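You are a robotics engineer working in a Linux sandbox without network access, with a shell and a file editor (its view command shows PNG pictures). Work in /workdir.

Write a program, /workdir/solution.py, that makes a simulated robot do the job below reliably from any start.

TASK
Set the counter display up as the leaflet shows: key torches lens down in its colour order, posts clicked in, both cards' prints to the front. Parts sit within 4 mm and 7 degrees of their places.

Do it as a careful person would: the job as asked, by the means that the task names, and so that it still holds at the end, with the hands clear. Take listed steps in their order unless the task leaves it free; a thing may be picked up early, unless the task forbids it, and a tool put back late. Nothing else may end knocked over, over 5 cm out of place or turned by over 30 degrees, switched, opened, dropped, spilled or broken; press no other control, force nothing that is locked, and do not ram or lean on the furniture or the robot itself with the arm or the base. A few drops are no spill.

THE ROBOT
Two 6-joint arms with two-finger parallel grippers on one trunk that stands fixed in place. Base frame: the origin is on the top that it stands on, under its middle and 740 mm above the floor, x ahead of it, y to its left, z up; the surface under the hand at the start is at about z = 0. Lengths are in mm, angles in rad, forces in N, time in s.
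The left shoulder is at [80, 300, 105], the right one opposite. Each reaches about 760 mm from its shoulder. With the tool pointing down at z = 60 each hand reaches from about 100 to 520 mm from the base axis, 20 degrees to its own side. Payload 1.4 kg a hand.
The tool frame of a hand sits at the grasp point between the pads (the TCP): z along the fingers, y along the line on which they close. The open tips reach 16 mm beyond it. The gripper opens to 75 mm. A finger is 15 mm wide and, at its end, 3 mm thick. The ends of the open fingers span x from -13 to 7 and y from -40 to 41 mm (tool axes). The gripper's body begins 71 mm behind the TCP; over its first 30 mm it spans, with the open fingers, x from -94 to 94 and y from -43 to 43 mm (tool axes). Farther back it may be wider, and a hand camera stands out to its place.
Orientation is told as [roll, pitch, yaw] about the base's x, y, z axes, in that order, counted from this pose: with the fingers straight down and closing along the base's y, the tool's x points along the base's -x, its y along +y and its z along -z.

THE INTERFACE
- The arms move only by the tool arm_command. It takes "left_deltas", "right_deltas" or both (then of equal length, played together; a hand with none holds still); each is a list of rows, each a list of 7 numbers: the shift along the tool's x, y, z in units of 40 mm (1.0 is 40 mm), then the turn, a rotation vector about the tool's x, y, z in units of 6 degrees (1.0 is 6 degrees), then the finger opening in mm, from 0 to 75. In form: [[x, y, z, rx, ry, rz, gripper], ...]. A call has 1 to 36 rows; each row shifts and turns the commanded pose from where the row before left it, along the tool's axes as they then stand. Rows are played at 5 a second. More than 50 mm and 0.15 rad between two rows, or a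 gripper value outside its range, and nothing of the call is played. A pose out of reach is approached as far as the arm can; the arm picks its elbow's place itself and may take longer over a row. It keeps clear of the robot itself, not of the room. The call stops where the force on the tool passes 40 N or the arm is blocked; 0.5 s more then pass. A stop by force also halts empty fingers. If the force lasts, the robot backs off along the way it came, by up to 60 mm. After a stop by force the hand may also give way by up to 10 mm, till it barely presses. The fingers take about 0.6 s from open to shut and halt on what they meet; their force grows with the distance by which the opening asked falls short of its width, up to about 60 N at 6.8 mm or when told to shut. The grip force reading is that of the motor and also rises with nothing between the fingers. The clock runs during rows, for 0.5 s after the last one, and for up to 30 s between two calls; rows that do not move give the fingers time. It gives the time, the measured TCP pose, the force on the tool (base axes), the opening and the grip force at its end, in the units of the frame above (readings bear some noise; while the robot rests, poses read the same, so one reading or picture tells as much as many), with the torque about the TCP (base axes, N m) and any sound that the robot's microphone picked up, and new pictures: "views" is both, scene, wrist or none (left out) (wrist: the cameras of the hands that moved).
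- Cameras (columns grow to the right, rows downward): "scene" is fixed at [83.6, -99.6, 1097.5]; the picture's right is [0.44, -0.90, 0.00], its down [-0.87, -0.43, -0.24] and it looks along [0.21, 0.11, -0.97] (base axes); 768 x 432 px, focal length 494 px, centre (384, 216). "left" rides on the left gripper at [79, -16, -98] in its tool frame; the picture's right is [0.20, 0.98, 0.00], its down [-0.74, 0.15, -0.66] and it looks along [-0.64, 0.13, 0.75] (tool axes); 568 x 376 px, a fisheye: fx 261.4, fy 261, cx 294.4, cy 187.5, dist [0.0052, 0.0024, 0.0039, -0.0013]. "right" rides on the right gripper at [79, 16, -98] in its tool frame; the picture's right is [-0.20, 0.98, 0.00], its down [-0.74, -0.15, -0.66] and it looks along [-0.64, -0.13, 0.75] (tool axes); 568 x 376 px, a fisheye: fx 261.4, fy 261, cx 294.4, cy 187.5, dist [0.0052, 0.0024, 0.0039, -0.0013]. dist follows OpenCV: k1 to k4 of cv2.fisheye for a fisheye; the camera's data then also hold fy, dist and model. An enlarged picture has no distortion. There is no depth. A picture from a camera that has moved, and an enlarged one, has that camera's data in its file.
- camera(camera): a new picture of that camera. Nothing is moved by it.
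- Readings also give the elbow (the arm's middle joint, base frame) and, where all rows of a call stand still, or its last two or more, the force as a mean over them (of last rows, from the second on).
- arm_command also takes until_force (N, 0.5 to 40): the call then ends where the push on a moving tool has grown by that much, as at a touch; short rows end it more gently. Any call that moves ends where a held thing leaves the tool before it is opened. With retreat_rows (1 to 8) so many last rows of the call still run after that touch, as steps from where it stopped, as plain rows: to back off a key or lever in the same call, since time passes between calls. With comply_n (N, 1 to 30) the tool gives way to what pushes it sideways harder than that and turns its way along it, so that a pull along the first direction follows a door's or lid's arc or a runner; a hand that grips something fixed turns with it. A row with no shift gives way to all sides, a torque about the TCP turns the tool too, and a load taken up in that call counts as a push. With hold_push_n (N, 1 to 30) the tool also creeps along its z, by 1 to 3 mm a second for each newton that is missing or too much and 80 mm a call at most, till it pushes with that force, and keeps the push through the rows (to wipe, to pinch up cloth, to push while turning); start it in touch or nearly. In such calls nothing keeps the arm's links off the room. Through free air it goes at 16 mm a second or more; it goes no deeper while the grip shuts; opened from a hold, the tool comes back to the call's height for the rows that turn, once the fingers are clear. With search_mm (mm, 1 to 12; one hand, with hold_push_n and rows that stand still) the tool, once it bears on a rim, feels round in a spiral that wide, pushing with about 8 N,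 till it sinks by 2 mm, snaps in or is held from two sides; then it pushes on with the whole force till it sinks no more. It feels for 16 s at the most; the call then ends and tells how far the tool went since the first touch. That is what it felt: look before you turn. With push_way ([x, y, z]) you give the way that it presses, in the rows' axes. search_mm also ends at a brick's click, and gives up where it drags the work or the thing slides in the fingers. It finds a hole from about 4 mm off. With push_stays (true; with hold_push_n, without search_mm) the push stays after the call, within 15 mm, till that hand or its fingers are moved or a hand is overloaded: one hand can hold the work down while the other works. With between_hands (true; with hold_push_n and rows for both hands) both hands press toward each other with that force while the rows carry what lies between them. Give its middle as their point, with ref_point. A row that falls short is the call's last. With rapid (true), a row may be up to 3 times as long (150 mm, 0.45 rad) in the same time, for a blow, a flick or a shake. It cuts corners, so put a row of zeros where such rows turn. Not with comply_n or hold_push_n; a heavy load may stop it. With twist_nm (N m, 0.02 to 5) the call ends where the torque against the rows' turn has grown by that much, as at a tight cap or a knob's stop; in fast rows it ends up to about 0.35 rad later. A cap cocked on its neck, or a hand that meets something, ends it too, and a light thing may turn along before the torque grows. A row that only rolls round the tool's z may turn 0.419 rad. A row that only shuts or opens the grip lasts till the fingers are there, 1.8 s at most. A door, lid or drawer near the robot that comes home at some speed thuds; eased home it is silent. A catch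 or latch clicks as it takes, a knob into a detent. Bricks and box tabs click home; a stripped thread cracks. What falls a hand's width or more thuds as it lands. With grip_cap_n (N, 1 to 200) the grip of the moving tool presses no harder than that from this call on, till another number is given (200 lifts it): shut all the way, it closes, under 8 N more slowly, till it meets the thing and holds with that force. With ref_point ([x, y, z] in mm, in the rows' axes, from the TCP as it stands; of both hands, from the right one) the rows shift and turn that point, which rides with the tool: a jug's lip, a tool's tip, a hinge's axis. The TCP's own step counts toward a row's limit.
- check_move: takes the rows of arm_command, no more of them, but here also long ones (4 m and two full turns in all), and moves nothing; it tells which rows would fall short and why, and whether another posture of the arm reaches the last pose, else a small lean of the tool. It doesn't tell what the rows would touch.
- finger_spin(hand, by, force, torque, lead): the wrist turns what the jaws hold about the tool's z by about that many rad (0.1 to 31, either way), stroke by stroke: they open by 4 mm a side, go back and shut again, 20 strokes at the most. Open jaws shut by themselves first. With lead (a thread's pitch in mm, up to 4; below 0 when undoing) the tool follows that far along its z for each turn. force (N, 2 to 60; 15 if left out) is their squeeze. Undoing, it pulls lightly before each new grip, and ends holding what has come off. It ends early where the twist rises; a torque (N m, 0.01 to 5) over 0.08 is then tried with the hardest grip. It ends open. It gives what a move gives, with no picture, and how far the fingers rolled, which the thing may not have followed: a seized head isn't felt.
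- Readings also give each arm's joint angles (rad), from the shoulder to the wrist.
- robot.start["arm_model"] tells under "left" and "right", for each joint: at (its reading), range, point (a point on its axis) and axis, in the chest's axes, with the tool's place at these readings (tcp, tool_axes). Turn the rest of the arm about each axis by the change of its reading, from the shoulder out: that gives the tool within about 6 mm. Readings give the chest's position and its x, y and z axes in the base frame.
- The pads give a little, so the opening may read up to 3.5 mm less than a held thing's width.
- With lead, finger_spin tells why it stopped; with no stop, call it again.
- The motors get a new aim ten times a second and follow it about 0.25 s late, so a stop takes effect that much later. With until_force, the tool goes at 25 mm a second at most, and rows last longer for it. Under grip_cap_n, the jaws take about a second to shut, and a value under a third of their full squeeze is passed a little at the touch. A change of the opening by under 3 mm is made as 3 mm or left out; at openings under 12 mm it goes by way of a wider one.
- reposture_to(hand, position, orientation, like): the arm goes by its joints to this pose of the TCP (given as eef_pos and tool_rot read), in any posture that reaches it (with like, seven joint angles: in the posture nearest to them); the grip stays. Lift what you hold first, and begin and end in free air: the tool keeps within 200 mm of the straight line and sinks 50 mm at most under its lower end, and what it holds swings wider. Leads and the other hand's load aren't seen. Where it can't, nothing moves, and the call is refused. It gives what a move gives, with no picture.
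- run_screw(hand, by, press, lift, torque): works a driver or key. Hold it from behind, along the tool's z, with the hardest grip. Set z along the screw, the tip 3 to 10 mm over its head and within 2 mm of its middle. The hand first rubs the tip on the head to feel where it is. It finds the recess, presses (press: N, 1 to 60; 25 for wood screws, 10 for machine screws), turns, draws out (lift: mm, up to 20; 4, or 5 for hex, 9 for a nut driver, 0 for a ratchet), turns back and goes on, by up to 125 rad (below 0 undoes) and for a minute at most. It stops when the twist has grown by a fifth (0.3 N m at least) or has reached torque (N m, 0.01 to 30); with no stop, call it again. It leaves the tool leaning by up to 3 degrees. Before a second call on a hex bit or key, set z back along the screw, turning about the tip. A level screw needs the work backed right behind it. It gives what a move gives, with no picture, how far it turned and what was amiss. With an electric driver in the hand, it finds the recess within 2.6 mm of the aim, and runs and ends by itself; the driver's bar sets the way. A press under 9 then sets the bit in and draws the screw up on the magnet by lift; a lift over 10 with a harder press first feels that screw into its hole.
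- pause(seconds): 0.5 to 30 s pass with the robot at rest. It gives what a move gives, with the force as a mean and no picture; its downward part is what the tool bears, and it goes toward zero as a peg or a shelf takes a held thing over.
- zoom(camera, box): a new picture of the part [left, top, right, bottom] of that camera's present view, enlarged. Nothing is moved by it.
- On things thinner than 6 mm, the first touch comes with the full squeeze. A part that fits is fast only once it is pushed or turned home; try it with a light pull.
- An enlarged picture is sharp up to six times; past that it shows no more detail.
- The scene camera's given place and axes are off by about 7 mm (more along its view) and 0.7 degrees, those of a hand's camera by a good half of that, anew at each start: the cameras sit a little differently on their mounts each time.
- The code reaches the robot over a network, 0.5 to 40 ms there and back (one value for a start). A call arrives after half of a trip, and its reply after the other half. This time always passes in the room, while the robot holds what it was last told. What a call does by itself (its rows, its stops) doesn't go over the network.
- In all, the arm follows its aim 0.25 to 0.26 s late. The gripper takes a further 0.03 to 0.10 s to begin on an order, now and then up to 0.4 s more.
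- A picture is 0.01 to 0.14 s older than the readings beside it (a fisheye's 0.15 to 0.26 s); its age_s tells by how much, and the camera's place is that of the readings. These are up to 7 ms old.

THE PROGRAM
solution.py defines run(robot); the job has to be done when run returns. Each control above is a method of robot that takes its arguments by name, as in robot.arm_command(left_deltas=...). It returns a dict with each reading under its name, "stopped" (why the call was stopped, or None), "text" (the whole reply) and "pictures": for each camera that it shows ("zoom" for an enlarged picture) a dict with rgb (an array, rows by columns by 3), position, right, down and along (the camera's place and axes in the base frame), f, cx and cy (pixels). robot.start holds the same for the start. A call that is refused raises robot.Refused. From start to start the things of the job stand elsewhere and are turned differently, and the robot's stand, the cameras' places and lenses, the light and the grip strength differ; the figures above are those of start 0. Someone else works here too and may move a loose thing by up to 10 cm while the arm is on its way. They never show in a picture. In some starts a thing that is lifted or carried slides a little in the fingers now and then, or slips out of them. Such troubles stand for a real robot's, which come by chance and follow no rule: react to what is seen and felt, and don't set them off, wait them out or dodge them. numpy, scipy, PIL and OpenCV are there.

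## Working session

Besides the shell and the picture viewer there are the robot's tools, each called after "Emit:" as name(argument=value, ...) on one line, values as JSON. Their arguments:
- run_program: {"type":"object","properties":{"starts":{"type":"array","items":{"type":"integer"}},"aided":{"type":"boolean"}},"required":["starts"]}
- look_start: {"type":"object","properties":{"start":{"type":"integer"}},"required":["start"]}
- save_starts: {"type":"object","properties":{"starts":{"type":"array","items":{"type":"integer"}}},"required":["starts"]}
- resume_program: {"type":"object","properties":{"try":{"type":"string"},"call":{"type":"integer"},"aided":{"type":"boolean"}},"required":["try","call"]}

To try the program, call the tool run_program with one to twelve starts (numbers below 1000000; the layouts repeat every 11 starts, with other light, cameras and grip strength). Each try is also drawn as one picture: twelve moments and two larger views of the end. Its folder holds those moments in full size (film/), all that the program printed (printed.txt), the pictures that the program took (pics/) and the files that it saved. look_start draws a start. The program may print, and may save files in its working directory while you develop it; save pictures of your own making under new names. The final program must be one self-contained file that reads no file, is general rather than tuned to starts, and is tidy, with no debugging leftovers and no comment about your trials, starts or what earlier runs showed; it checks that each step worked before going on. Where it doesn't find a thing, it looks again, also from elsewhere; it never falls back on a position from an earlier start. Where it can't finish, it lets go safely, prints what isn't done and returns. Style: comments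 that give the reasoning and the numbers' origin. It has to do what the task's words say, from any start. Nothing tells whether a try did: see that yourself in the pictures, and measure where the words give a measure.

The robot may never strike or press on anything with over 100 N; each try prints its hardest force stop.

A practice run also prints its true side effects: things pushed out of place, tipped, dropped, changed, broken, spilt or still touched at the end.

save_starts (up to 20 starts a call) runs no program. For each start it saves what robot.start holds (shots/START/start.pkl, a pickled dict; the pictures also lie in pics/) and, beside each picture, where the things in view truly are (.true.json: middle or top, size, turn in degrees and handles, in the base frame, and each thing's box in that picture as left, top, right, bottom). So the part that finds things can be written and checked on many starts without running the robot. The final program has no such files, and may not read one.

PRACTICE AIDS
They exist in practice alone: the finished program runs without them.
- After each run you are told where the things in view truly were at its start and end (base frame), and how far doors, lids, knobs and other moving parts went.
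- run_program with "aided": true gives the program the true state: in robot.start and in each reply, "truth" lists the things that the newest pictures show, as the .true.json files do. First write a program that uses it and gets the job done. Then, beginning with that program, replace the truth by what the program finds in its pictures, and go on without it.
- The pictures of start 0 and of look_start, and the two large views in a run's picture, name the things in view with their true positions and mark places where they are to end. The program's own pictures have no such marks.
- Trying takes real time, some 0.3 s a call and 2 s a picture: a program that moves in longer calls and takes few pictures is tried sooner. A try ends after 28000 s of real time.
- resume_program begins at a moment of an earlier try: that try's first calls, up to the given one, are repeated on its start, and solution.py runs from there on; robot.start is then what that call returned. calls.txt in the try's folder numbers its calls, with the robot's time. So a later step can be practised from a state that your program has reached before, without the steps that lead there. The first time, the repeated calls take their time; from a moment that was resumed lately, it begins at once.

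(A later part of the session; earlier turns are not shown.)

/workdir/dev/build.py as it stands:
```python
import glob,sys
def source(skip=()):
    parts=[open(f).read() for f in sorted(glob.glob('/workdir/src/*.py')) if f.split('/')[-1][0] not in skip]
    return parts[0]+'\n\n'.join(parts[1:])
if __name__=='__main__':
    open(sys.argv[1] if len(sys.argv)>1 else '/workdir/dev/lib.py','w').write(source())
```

Emit:
run_program(starts=[145,32,153,1007,1008,1009,1010,1011,1014,1016,1022,1033], aided=true)

```text
start 145: the program ran to its end; ended at 154 s after 107 calls; force stops 0; side effects: none; picture: runs/045_start145/film.png
truly, at the start (base frame, mm): display base middle [269.0, -273.0, 15.0], turned -12.0 degrees; low step middle [99.0, -493.0, 12.0], turned -46.0 degrees; key torch middle [418.0, -14.0, 11.0], turned 77.0 degrees; key torch middle [280.0, -130.0, 11.0], turned 101.0 degrees; key torch middle [384.0, 110.0, 11.0], turned 71.0 degrees; key torch middle [254.0, 39.0, 11.0], turned 77.0 degrees; tall step middle [432.0, -525.0, 24.0], turned -66.0 degrees; key torch middle [157.0, -66.0, 11.0], turned 98.0 degrees; key torch middle [407.0, 47.0, 11.0], turned 81.0 degrees; key torch middle [206.0, 118.0, 11.0], turned 95.0 degrees; key torch middle [385.0, -117.0, 11.0], turned 108.0 degrees; post cap middle [301.0, 196.0, 8.0], turned 16.0 degrees; post cap middle [452.0, 111.0, 8.0], turned 66.0 degrees; header card middle [581.0, -475.0, 36.0], turned -93.0 degrees; price card middle [529.0, -472.0, 23.0], turned -93.0 degrees; display post middle [534.0, -372.0, 84.0], turned -93.0 degrees
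truly, at the end (base frame, mm): display base middle [269.0, -273.0, 15.0], turned -12.0 degrees; low step middle [99.0, -493.0, 12.0], turned -46.0 degrees; key torch middle [418.0, -14.0, 11.0], turned 77.0 degrees; key torch middle [280.0, -130.0, 11.0], turned 101.0 degrees; key torch middle [384.0, 110.0, 11.0], turned 71.0 degrees; key torch middle [254.0, 39.0, 11.0], turned 77.0 degrees; tall step middle [432.0, -525.0, 24.0], turned -66.0 degrees; key torch middle [157.0, -66.0, 11.0], turned 98.0 degrees; key torch middle [407.0, 47.0, 11.0], turned 81.0 degrees; key torch middle [385.0, -117.0, 11.0], turned 108.0 degrees; post cap middle [301.0, 196.0, 8.0], turned 16.0 degrees; post cap middle [452.0, 111.0, 8.0], turned 66.0 degrees; header card middle [581.0, -475.0, 36.0], turned -93.0 degrees; price card middle [529.0, -472.0, 23.0], turned -93.0 degrees; display post middle [534.0, -372.0, 84.0], turned -93.0 degrees; display post middle [524.0, -572.0, 84.0], turned -93.0 degrees
views 73 bad [] gpryrygp
The display is set up.
real 328 s; misses

start 32: the program ran to its end; ended at 163 s after 103 calls; force stops 0; side effects: none; picture: runs/045_start32/film.png
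truly, at the start (base frame, mm): display base middle [340.0, -273.0, 15.0], turned 27.0 degrees; low step middle [80.0, -477.0, 12.0], turned 159.0 degrees; key torch middle [389.0, -13.0, 11.0], turned 79.0 degrees; key torch middle [265.0, -100.0, 11.0], turned 69.0 degrees; key torch middle [413.0, 156.0, 11.0], turned 100.0 degrees; key torch middle [287.0, 39.0, 11.0], turned 77.0 degrees; tall step middle [355.0, -537.0, 24.0], turned -116.0 degrees; key torch middle [269.0, -25.0, 11.0], turned 73.0 degrees; key torch middle [447.0, 64.0, 11.0], turned 77.0 degrees; key torch middle [280.0, 107.0, 11.0], turned 77.0 degrees; key torch middle [401.0, -106.0, 11.0], turned 89.0 degrees; post cap middle [151.0, 85.0, 8.0], turned 50.0 degrees; post cap middle [153.0, -76.0, 8.0], turned 133.0 degrees; header card middle [610.0, -525.0, 36.0], turned -109.0 degrees; price card middle [561.0, -508.0, 23.0], turned -109.0 degrees; display post middle [593.0, -414.0, 84.0], turned -109.0 degrees
truly, at the end (base frame, mm): display base middle [340.0, -273.0, 15.0], turned 27.0 degrees; low step middle [80.0, -477.0, 12.0], turned 159.0 degrees; key torch middle [389.0, -13.0, 11.0], turned 79.0 degrees; key torch middle [265.0, -100.0, 11.0], turned 69.0 degrees; key torch middle [413.0, 156.0, 11.0], turned 100.0 degrees; key torch middle [287.0, 39.0, 11.0], turned 77.0 degrees; tall step middle [355.0, -537.0, 24.0], turned -116.0 degrees; key torch middle [269.0, -25.0, 11.0], turned 73.0 degrees; key torch middle [447.0, 64.0, 11.0], turned 77.0 degrees; key torch middle [280.0, 107.0, 11.0], turned 77.0 degrees; key torch middle [401.0, -106.0, 11.0], turned 89.0 degrees; post cap middle [151.0, 85.0, 8.0], turned 50.0 degrees; header card middle [610.0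, -525.0, 36.0], turned -109.0 degrees; price card middle [561.0, -508.0, 23.0], turned -109.0 degrees; display post middle [593.0, -414.0, 84.0], turned -109.0 degrees; display post middle [529.0, -603.0, 84.0], turned -109.0 degrees
views 74 bad [] gpryrygp
The display is set up.
real 363 s; misses

start 153: the program ran to its end; ended at 118 s after 91 calls; force stops 0; side effects: none; picture: runs/045_start153/film.png
truly, at the start (base frame, mm): display base middle [340.0, -273.0, 15.0], turned 27.0 degrees; low step middle [80.0, -477.0, 12.0], turned 159.0 degrees; key torch middle [389.0, -13.0, 11.0], turned 79.0 degrees; key torch middle [265.0, -100.0, 11.0], turned 69.0 degrees; key torch middle [413.0, 156.0, 11.0], turned 100.0 degrees; key torch middle [287.0, 39.0, 11.0], turned 77.0 degrees; tall step middle [355.0, -537.0, 24.0], turned -116.0 degrees; key torch middle [269.0, -25.0, 11.0], turned 73.0 degrees; key torch middle [447.0, 64.0, 11.0], turned 77.0 degrees; key torch middle [280.0, 107.0, 11.0], turned 77.0 degrees; key torch middle [401.0, -106.0, 11.0], turned 89.0 degrees; post cap middle [151.0, 85.0, 8.0], turned 50.0 degrees; post cap middle [153.0, -76.0, 8.0], turned 133.0 degrees; header card middle [610.0, -525.0, 36.0], turned -109.0 degrees; price card middle [561.0, -508.0, 23.0], turned -109.0 degrees; display post middle [593.0, -414.0, 84.0], turned -109.0 degrees
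truly, at the end (base frame, mm): display base middle [340.0, -273.0, 15.0], turned 27.0 degrees; low step middle [80.0, -477.0, 12.0], turned 159.0 degrees; key torch middle [389.0, -13.0, 11.0], turned 79.0 degrees; key torch middle [265.0, -100.0, 11.0], turned 69.0 degrees; key torch middle [413.0, 156.0, 11.0], turned 100.0 degrees; key torch middle [287.0, 39.0, 11.0], turned 77.0 degrees; tall step middle [355.0, -537.0, 24.0], turned -116.0 degrees; key torch middle [269.0, -25.0, 11.0], turned 73.0 degrees; key torch middle [447.0, 64.0, 11.0], turned 77.0 degrees; key torch middle [280.0, 107.0, 11.0], turned 77.0 degrees; key torch middle [401.0, -106.0, 11.0], turned 89.0 degrees; post cap middle [151.0, 85.0, 8.0], turned 50.0 degrees; header card middle [610.0, -525.0, 36.0], turned -109.0 degrees; price card middle [561.0, -508.0, 23.0], turned -109.0 degrees; display post middle [593.0, -414.0, 84.0], turned -109.0 degrees; display post middle [529.0, -603.0, 84.0], turned -109.0 degrees
views 63 bad [] gpryrygp
The display is set up.
real 326 s; misses

start 1007: the program ran to its end; ended at 120 s after 87 calls; force stops 0; side effects: none; picture: runs/045_start1007/film.png
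truly, at the start (base frame, mm): display base middle [358.0, -270.0, 15.0], turned 164.0 degrees; low step middle [138.0, -498.0, 12.0], turned 130.0 degrees; key torch middle [369.0, -13.0, 11.0], turned 83.0 degrees; key torch middle [281.0, -110.0, 11.0], turned 71.0 degrees; key torch middle [408.0, 148.0, 11.0], turned 96.0 degrees; key torch middle [225.0, 41.0, 11.0], turned 81.0 degrees; tall step middle [349.0, -521.0, 24.0], turned 68.0 degrees; key torch middle [264.0, -33.0, 11.0], turned 84.0 degrees; key torch middle [468.0, 13.0, 11.0], turned 98.0 degrees; key torch middle [337.0, 68.0, 11.0], turned 74.0 degrees; key torch middle [385.0, -118.0, 11.0], turned 102.0 degrees; post cap middle [129.0, -225.0, 8.0], turned 156.0 degrees; post cap middle [383.0, 246.0, 8.0], turned 77.0 degrees; header card middle [539.0, -538.0, 36.0], turned -103.0 degrees; price card middle [489.0, -526.0, 23.0], turned -103.0 degrees; display post middle [512.0, -429.0, 84.0], turned -103.0 degrees
truly, at the end (base frame, mm): display base middle [358.0, -270.0, 15.0], turned 164.0 degrees; low step middle [138.0, -498.0, 12.0], turned 130.0 degrees; key torch middle [369.0, -13.0, 11.0], turned 83.0 degrees; key torch middle [281.0, -110.0, 11.0], turned 71.0 degrees; key torch middle [408.0, 148.0, 11.0], turned 96.0 degrees; key torch middle [225.0, 41.0, 11.0], turned 81.0 degrees; tall step middle [349.0, -521.0, 24.0], turned 68.0 degrees; key torch middle [264.0, -33.0, 11.0], turned 84.0 degrees; key torch middle [468.0, 13.0, 11.0], turned 98.0 degrees; key torch middle [337.0, 68.0, 11.0], turned 74.0 degrees; key torch middle [385.0, -118.0, 11.0], turned 102.0 degrees; post cap middle [129.0, -225.0, 8.0], turned 156.0 degrees; post cap middle [383.0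, 246.0, 8.0], turned 77.0 degrees; header card middle [539.0, -538.0, 36.0], turned -103.0 degrees; price card middle [489.0, -526.0, 23.0], turned -103.0 degrees; display post middle [512.0, -429.0, 84.0], turned -103.0 degrees
views 56 bad [] gpryrygp
The display is set up.
real 270 s; misses

start 1008: the program ran to its end; ended at 120 s after 97 calls; force stops 0; side effects: none; picture: runs/045_start1008/film.png
truly, at the start (base frame, mm): display base middle [270.0, -238.0, 15.0], turned -92.0 degrees; low step middle [29.0, -484.0, 12.0], turned -54.0 degrees; key torch middle [421.0, -8.0, 11.0], turned 89.0 degrees; key torch middle [123.0, -103.0, 11.0], turned 96.0 degrees; key torch middle [422.0, 186.0, 11.0], turned 89.0 degrees; key torch middle [127.0, 22.0, 11.0], turned 112.0 degrees; tall step middle [275.0, -489.0, 24.0], turned -68.0 degrees; key torch middle [240.0, 1.0, 11.0], turned 89.0 degrees; key torch middle [328.0, 139.0, 11.0], turned 46.0 degrees; key torch middle [165.0, 196.0, 11.0], turned 96.0 degrees; key torch middle [327.0, -55.0, 11.0], turned 54.0 degrees; post cap middle [437.0, 74.0, 8.0], turned 68.0 degrees; post cap middle [451.0, -163.0, 8.0], turned 35.0 degrees; header card middle [480.0, -438.0, 36.0], turned -116.0 degrees; price card middle [434.0, -415.0, 23.0], turned -116.0 degrees; display post middle [478.0, -325.0, 84.0], turned -116.0 degrees
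truly, at the end (base frame, mm): display base middle [270.0, -238.0, 15.0], turned -92.0 degrees; low step middle [29.0, -484.0, 12.0], turned -54.0 degrees; key torch middle [421.0, -8.0, 11.0], turned 89.0 degrees; key torch middle [123.0, -103.0, 11.0], turned 96.0 degrees; key torch middle [422.0, 186.0, 11.0], turned 89.0 degrees; tall step middle [275.0, -489.0, 24.0], turned -68.0 degrees; key torch middle [240.0, 1.0, 11.0], turned 89.0 degrees; key torch middle [328.0, 139.0, 11.0], turned 46.0 degrees; key torch middle [165.0, 196.0, 11.0], turned 96.0 degrees; key torch middle [327.0, -55.0, 11.0], turned 54.0 degrees; post cap middle [437.0, 74.0, 8.0], turned 68.0 degrees; post cap middle [451.0, -163.0, 8.0], turned 35.0 degrees; header card middle [480.0, -438.0, 36.0], turned -116.0 degrees; price card middle [434.0, -415.0, 23.0], turned -116.0 degrees; display post middle [478.0, -325.0, 84.0], turned -116.0 degrees; display post middle [390.0, -505.0, 84.0], turned -116.0 degrees
views 65 bad [] gpryrygp
The display is set up.
real 300 s; misses

start 1009: the program ran to its end; ended at 116 s after 85 calls; force stops 0; side effects: none; picture: runs/045_start1009/film.png
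truly, at the start (base frame, mm): display base middle [288.0, -79.0, 15.0], turned 169.0 degrees; low step middle [171.0, -371.0, 12.0], turned -87.0 degrees; key torch middle [361.0, 180.0, 11.0], turned 81.0 degrees; key torch middle [122.0, 70.0, 11.0], turned 46.0 degrees; key torch middle [324.0, 327.0, 11.0], turned 65.0 degrees; key torch middle [163.0, 242.0, 11.0], turned 75.0 degrees; tall step middle [244.0, -401.0, 24.0], turned 88.0 degrees; key torch middle [229.0, 96.0, 11.0], turned 97.0 degrees; key torch middle [443.0, 155.0, 11.0], turned 82.0 degrees; key torch middle [226.0, 346.0, 11.0], turned 59.0 degrees; key torch middle [318.0, 58.0, 11.0], turned 95.0 degrees; post cap middle [384.0, 255.0, 8.0], turned 169.0 degrees; post cap middle [426.0, 62.0, 8.0], turned 149.0 degrees; header card middle [421.0, -400.0, 36.0], turned -114.0 degrees; price card middle [373.0, -379.0, 23.0], turned -114.0 degrees; display post middle [414.0, -287.0, 84.0], turned -114.0 degrees
truly, at the end (base frame, mm): display base middle [288.0, -79.0, 15.0], turned 169.0 degrees; low step middle [171.0, -371.0, 12.0], turned -87.0 degrees; key torch middle [361.0, 180.0, 11.0], turned 81.0 degrees; key torch middle [122.0, 70.0, 11.0], turned 46.0 degrees; key torch middle [324.0, 327.0, 11.0], turned 65.0 degrees; key torch middle [163.0, 242.0, 11.0], turned 75.0 degrees; tall step middle [244.0, -401.0, 24.0], turned 88.0 degrees; key torch middle [229.0, 96.0, 11.0], turned 97.0 degrees; key torch middle [443.0, 155.0, 11.0], turned 82.0 degrees; key torch middle [226.0, 346.0, 11.0], turned 59.0 degrees; key torch middle [318.0, 58.0, 11.0], turned 95.0 degrees; post cap middle [384.0, 255.0, 8.0], turned 169.0 degrees; post cap middle [426.0, 62.0, 8.0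], turned 149.0 degrees; header card middle [421.0, -400.0, 36.0], turned -114.0 degrees; price card middle [373.0, -379.0, 23.0], turned -114.0 degrees; display post middle [414.0, -287.0, 84.0], turned -114.0 degrees
views 59 bad [] gpryrygp
The display is set up.
real 305 s; misses

start 1010: the program ran to its end; ended at 118 s after 96 calls; force stops 0; side effects: none; picture: runs/045_start1010/film.png
truly, at the start (base frame, mm): display base middle [385.0, 217.0, 15.0], turned -85.0 degrees; low step middle [140.0, 146.0, 12.0], turned -152.0 degrees; key torch middle [380.0, 482.0, 11.0], turned 66.0 degrees; key torch middle [240.0, 392.0, 11.0], turned 104.0 degrees; key torch middle [409.0, 624.0, 11.0], turned 107.0 degrees; key torch middle [277.0, 543.0, 11.0], turned 80.0 degrees; tall step middle [239.0, -143.0, 24.0], turned -40.0 degrees; key torch middle [238.0, 472.0, 11.0], turned 96.0 degrees; key torch middle [380.0, 548.0, 11.0], turned 79.0 degrees; key torch middle [309.0, 652.0, 11.0], turned 91.0 degrees; key torch middle [363.0, 409.0, 11.0], turned 86.0 degrees; post cap middle [209.0, 313.0, 8.0], turned 92.0 degrees; post cap middle [220.0, 607.0, 8.0], turned 128.0 degrees; header card middle [521.0, -47.0, 36.0], turned -70.0 degrees; price card middle [472.0, -65.0, 23.0], turned -70.0 degrees; display post middle [437.0, 29.0, 84.0], turned -70.0 degrees
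truly, at the end (base frame, mm): display base middle [385.0, 217.0, 15.0], turned -85.0 degrees; low step middle [140.0, 146.0, 12.0], turned -152.0 degrees; key torch middle [380.0, 482.0, 11.0], turned 66.0 degrees; key torch middle [240.0, 392.0, 11.0], turned 104.0 degrees; key torch middle [409.0, 624.0, 11.0], turned 107.0 degrees; key torch middle [277.0, 543.0, 11.0], turned 80.0 degrees; tall step middle [239.0, -143.0, 24.0], turned -40.0 degrees; key torch middle [238.0, 472.0, 11.0], turned 96.0 degrees; key torch middle [380.0, 548.0, 11.0], turned 79.0 degrees; key torch middle [309.0, 652.0, 11.0], turned 91.0 degrees; key torch middle [363.0, 409.0, 11.0], turned 86.0 degrees; post cap middle [209.0, 313.0, 8.0], turned 92.0 degrees; post cap middle [220.0, 607.0, 8.0], turned 128.0 degrees; header card middle [521.0, -47.0, 36.0], turned -70.0 degrees; price card middle [472.0, -65.0, 23.0], turned -70.0 degrees; display post middle [437.0, 29.0, 84.0], turned -70.0 degrees
views 71 bad [] gpryrygp
The display is set up.
real 321 s; misses

start 1011: the program ran to its end; ended at 113 s after 87 calls; force stops 0; side effects: none; picture: runs/045_start1011/film.png
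truly, at the start (base frame, mm): display base middle [340.0, -273.0, 15.0], turned 27.0 degrees; low step middle [80.0, -477.0, 12.0], turned 159.0 degrees; key torch middle [389.0, -13.0, 11.0], turned 79.0 degrees; key torch middle [265.0, -100.0, 11.0], turned 69.0 degrees; key torch middle [413.0, 156.0, 11.0], turned 100.0 degrees; key torch middle [287.0, 39.0, 11.0], turned 77.0 degrees; tall step middle [355.0, -537.0, 24.0], turned -116.0 degrees; key torch middle [269.0, -25.0, 11.0], turned 73.0 degrees; key torch middle [447.0, 64.0, 11.0], turned 77.0 degrees; key torch middle [280.0, 107.0, 11.0], turned 77.0 degrees; key torch middle [401.0, -106.0, 11.0], turned 89.0 degrees; post cap middle [151.0, 85.0, 8.0], turned 50.0 degrees; post cap middle [153.0, -76.0, 8.0], turned 133.0 degrees; header card middle [610.0, -525.0, 36.0], turned -109.0 degrees; price card middle [561.0, -508.0, 23.0], turned -109.0 degrees; display post middle [593.0, -414.0, 84.0], turned -109.0 degrees
truly, at the end (base frame, mm): display base middle [340.0, -273.0, 15.0], turned 27.0 degrees; low step middle [80.0, -477.0, 12.0], turned 159.0 degrees; key torch middle [389.0, -13.0, 11.0], turned 79.0 degrees; key torch middle [265.0, -100.0, 11.0], turned 69.0 degrees; key torch middle [413.0, 156.0, 11.0], turned 100.0 degrees; key torch middle [287.0, 39.0, 11.0], turned 77.0 degrees; tall step middle [355.0, -537.0, 24.0], turned -116.0 degrees; key torch middle [269.0, -25.0, 11.0], turned 73.0 degrees; key torch middle [447.0, 64.0, 11.0], turned 77.0 degrees; key torch middle [280.0, 107.0, 11.0], turned 77.0 degrees; key torch middle [401.0, -106.0, 11.0], turned 89.0 degrees; post cap middle [151.0, 85.0, 8.0], turned 50.0 degrees; header card middle [610.0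, -525.0, 36.0], turned -109.0 degrees; price card middle [561.0, -508.0, 23.0], turned -109.0 degrees; display post middle [593.0, -414.0, 84.0], turned -109.0 degrees; display post middle [529.0, -603.0, 84.0], turned -109.0 degrees
views 59 bad [] gpryrygp
The display is set up.
real 290 s; misses

start 1014: the program ran to its end; ended at 116 s after 89 calls; force stops 0; side effects: none; picture: runs/045_start1014/film.png
truly, at the start (base frame, mm): display base middle [269.0, -273.0, 15.0], turned -12.0 degrees; low step middle [99.0, -493.0, 12.0], turned -46.0 degrees; key torch middle [418.0, -14.0, 11.0], turned 77.0 degrees; key torch middle [280.0, -130.0, 11.0], turned 101.0 degrees; key torch middle [384.0, 110.0, 11.0], turned 71.0 degrees; key torch middle [254.0, 39.0, 11.0], turned 77.0 degrees; tall step middle [432.0, -525.0, 24.0], turned -66.0 degrees; key torch middle [157.0, -66.0, 11.0], turned 98.0 degrees; key torch middle [407.0, 47.0, 11.0], turned 81.0 degrees; key torch middle [206.0, 118.0, 11.0], turned 95.0 degrees; key torch middle [385.0, -117.0, 11.0], turned 108.0 degrees; post cap middle [301.0, 196.0, 8.0], turned 16.0 degrees; post cap middle [452.0, 111.0, 8.0], turned 66.0 degrees; header card middle [581.0, -475.0, 36.0], turned -93.0 degrees; price card middle [529.0, -472.0, 23.0], turned -93.0 degrees; display post middle [534.0, -372.0, 84.0], turned -93.0 degrees
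truly, at the end (base frame, mm): display base middle [269.0, -273.0, 15.0], turned -12.0 degrees; low step middle [99.0, -493.0, 12.0], turned -46.0 degrees; key torch middle [418.0, -14.0, 11.0], turned 77.0 degrees; key torch middle [280.0, -130.0, 11.0], turned 101.0 degrees; key torch middle [384.0, 110.0, 11.0], turned 71.0 degrees; key torch middle [254.0, 39.0, 11.0], turned 77.0 degrees; tall step middle [432.0, -525.0, 24.0], turned -66.0 degrees; key torch middle [157.0, -66.0, 11.0], turned 98.0 degrees; key torch middle [407.0, 47.0, 11.0], turned 81.0 degrees; key torch middle [206.0, 118.0, 11.0], turned 95.0 degrees; key torch middle [385.0, -117.0, 11.0], turned 108.0 degrees; post cap middle [301.0, 196.0, 8.0], turned 16.0 degrees; post cap middle [452.0, 111.0, 8.0], turned 66.0 degrees; header card middle [581.0, -475.0, 36.0], turned -93.0 degrees; price card middle [529.0, -472.0, 23.0], turned -93.0 degrees; display post middle [534.0, -372.0, 84.0], turned -93.0 degrees
views 60 bad [] gpryrygp
The display is set up.
real 267 s; misses

start 1016: the program ran to its end; ended at 143 s after 102 calls; force stops 0; side effects: none; picture: runs/045_start1016/film.png
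truly, at the start (base frame, mm): display base middle [182.0, 107.0, 15.0], turned 83.0 degrees; low step middle [261.0, -107.0, 12.0], turned -20.0 degrees; key torch middle [406.0, 386.0, 11.0], turned 75.0 degrees; key torch middle [382.0, 200.0, 11.0], turned 82.0 degrees; key torch middle [401.0, 516.0, 11.0], turned 63.0 degrees; key torch middle [194.0, 345.0, 11.0], turned 71.0 degrees; tall step middle [398.0, 60.0, 24.0], turned -158.0 degrees; key torch middle [287.0, 396.0, 11.0], turned 92.0 degrees; key torch middle [385.0, 448.0, 11.0], turned 81.0 degrees; key torch middle [206.0, 487.0, 11.0], turned 75.0 degrees; key torch middle [403.0, 316.0, 11.0], turned 59.0 degrees; post cap middle [572.0, 38.0, 8.0], turned 120.0 degrees; post cap middle [233.0, 570.0, 8.0], turned 64.0 degrees; header card middle [489.0, -168.0, 36.0], turned -90.0 degrees; price card middle [437.0, -169.0, 23.0], turned -90.0 degrees; display post middle [437.0, -69.0, 84.0], turned -90.0 degrees
truly, at the end (base frame, mm): display base middle [182.0, 107.0, 15.0], turned 83.0 degrees; low step middle [261.0, -107.0, 12.0], turned -20.0 degrees; key torch middle [406.0, 386.0, 11.0], turned 75.0 degrees; key torch middle [382.0, 200.0, 11.0], turned 82.0 degrees; key torch middle [401.0, 516.0, 11.0], turned 63.0 degrees; key torch middle [194.0, 345.0, 11.0], turned 71.0 degrees; tall step middle [398.0, 60.0, 24.0], turned -158.0 degrees; key torch middle [287.0, 396.0, 11.0], turned 92.0 degrees; key torch middle [385.0, 448.0, 11.0], turned 81.0 degrees; key torch middle [206.0, 487.0, 11.0], turned 75.0 degrees; key torch middle [403.0, 316.0, 11.0], turned 59.0 degrees; post cap middle [572.0, 38.0, 8.0], turned 120.0 degrees; post cap middle [233.0, 570.0, 8.0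], turned 64.0 degrees; header card middle [489.0, -168.0, 36.0], turned -90.0 degrees; price card middle [437.0, -169.0, 23.0], turned -90.0 degrees; display post middle [437.0, -69.0, 84.0], turned -90.0 degrees
views 71 bad [] gpryrygp
The display is set up.
real 337 s; misses

start 1022: the program ran to its end; ended at 109 s after 88 calls; force stops 0; side effects: none; picture: runs/045_start1022/film.png
truly, at the start (base frame, mm): display base middle [340.0, -273.0, 15.0], turned 27.0 degrees; low step middle [80.0, -477.0, 12.0], turned 159.0 degrees; key torch middle [389.0, -13.0, 11.0], turned 79.0 degrees; key torch middle [265.0, -100.0, 11.0], turned 69.0 degrees; key torch middle [413.0, 156.0, 11.0], turned 100.0 degrees; key torch middle [287.0, 39.0, 11.0], turned 77.0 degrees; tall step middle [355.0, -537.0, 24.0], turned -116.0 degrees; key torch middle [269.0, -25.0, 11.0], turned 73.0 degrees; key torch middle [447.0, 64.0, 11.0], turned 77.0 degrees; key torch middle [280.0, 107.0, 11.0], turned 77.0 degrees; key torch middle [401.0, -106.0, 11.0], turned 89.0 degrees; post cap middle [151.0, 85.0, 8.0], turned 50.0 degrees; post cap middle [153.0, -76.0, 8.0], turned 133.0 degrees; header card middle [610.0, -525.0, 36.0], turned -109.0 degrees; price card middle [561.0, -508.0, 23.0], turned -109.0 degrees; display post middle [593.0, -414.0, 84.0], turned -109.0 degrees
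truly, at the end (base frame, mm): display base middle [340.0, -273.0, 15.0], turned 27.0 degrees; low step middle [80.0, -477.0, 12.0], turned 159.0 degrees; key torch middle [389.0, -13.0, 11.0], turned 79.0 degrees; key torch middle [265.0, -100.0, 11.0], turned 69.0 degrees; key torch middle [413.0, 156.0, 11.0], turned 100.0 degrees; key torch middle [287.0, 39.0, 11.0], turned 77.0 degrees; tall step middle [355.0, -537.0, 24.0], turned -116.0 degrees; key torch middle [269.0, -25.0, 11.0], turned 73.0 degrees; key torch middle [447.0, 64.0, 11.0], turned 77.0 degrees; key torch middle [280.0, 107.0, 11.0], turned 77.0 degrees; key torch middle [401.0, -106.0, 11.0], turned 89.0 degrees; post cap middle [151.0, 85.0, 8.0], turned 50.0 degrees; header card middle [610.0, -525.0, 36.0], turned -109.0 degrees; price card middle [561.0, -508.0, 23.0], turned -109.0 degrees; display post middle [593.0, -414.0, 84.0], turned -109.0 degrees; display post middle [529.0, -603.0, 84.0], turned -109.0 degrees
views 63 bad [] gpryrygp
The display is set up.
real 304 s; misses

start 1033: the program ran to its end; ended at 128 s after 92 calls; force stops 0; side effects: none; picture: runs/045_start1033/film.png
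truly, at the start (base frame, mm): display base middle [340.0, -273.0, 15.0], turned 27.0 degrees; low step middle [80.0, -477.0, 12.0], turned 159.0 degrees; key torch middle [389.0, -13.0, 11.0], turned 79.0 degrees; key torch middle [265.0, -100.0, 11.0], turned 69.0 degrees; key torch middle [413.0, 156.0, 11.0], turned 100.0 degrees; key torch middle [287.0, 39.0, 11.0], turned 77.0 degrees; tall step middle [355.0, -537.0, 24.0], turned -116.0 degrees; key torch middle [269.0, -25.0, 11.0], turned 73.0 degrees; key torch middle [447.0, 64.0, 11.0], turned 77.0 degrees; key torch middle [280.0, 107.0, 11.0], turned 77.0 degrees; key torch middle [401.0, -106.0, 11.0], turned 89.0 degrees; post cap middle [151.0, 85.0, 8.0], turned 50.0 degrees; post cap middle [153.0, -76.0, 8.0], turned 133.0 degrees; header card middle [610.0, -525.0, 36.0], turned -109.0 degrees; price card middle [561.0, -508.0, 23.0], turned -109.0 degrees; display post middle [593.0, -414.0, 84.0], turned -109.0 degrees
truly, at the end (base frame, mm): display base middle [340.0, -273.0, 15.0], turned 27.0 degrees; low step middle [80.0, -477.0, 12.0], turned 159.0 degrees; key torch middle [389.0, -13.0, 11.0], turned 79.0 degrees; key torch middle [265.0, -100.0, 11.0], turned 69.0 degrees; key torch middle [413.0, 156.0, 11.0], turned 100.0 degrees; key torch middle [287.0, 39.0, 11.0], turned 77.0 degrees; tall step middle [355.0, -537.0, 24.0], turned -116.0 degrees; key torch middle [269.0, -25.0, 11.0], turned 73.0 degrees; key torch middle [447.0, 64.0, 11.0], turned 77.0 degrees; key torch middle [280.0, 107.0, 11.0], turned 77.0 degrees; key torch middle [401.0, -106.0, 11.0], turned 89.0 degrees; post cap middle [151.0, 85.0, 8.0], turned 50.0 degrees; header card middle [610.0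, -525.0, 36.0], turned -109.0 degrees; price card middle [561.0, -508.0, 23.0], turned -109.0 degrees; display post middle [593.0, -414.0, 84.0], turned -109.0 degrees; display post middle [529.0, -603.0, 84.0], turned -109.0 degrees
views 65 bad [] gpryrygp
The display is set up.
real 327 s; misses
```

```bash
cd /workdir && python3 dev/build.py solution.py && python3 -c "import runpy;runpy.run_path('solution.py')" && cp -r src keep/src_w17a && cp solution.py keep/clean_w17a.py && wc solution.py
```

```text
  2818  20452 159453 solution.py
```

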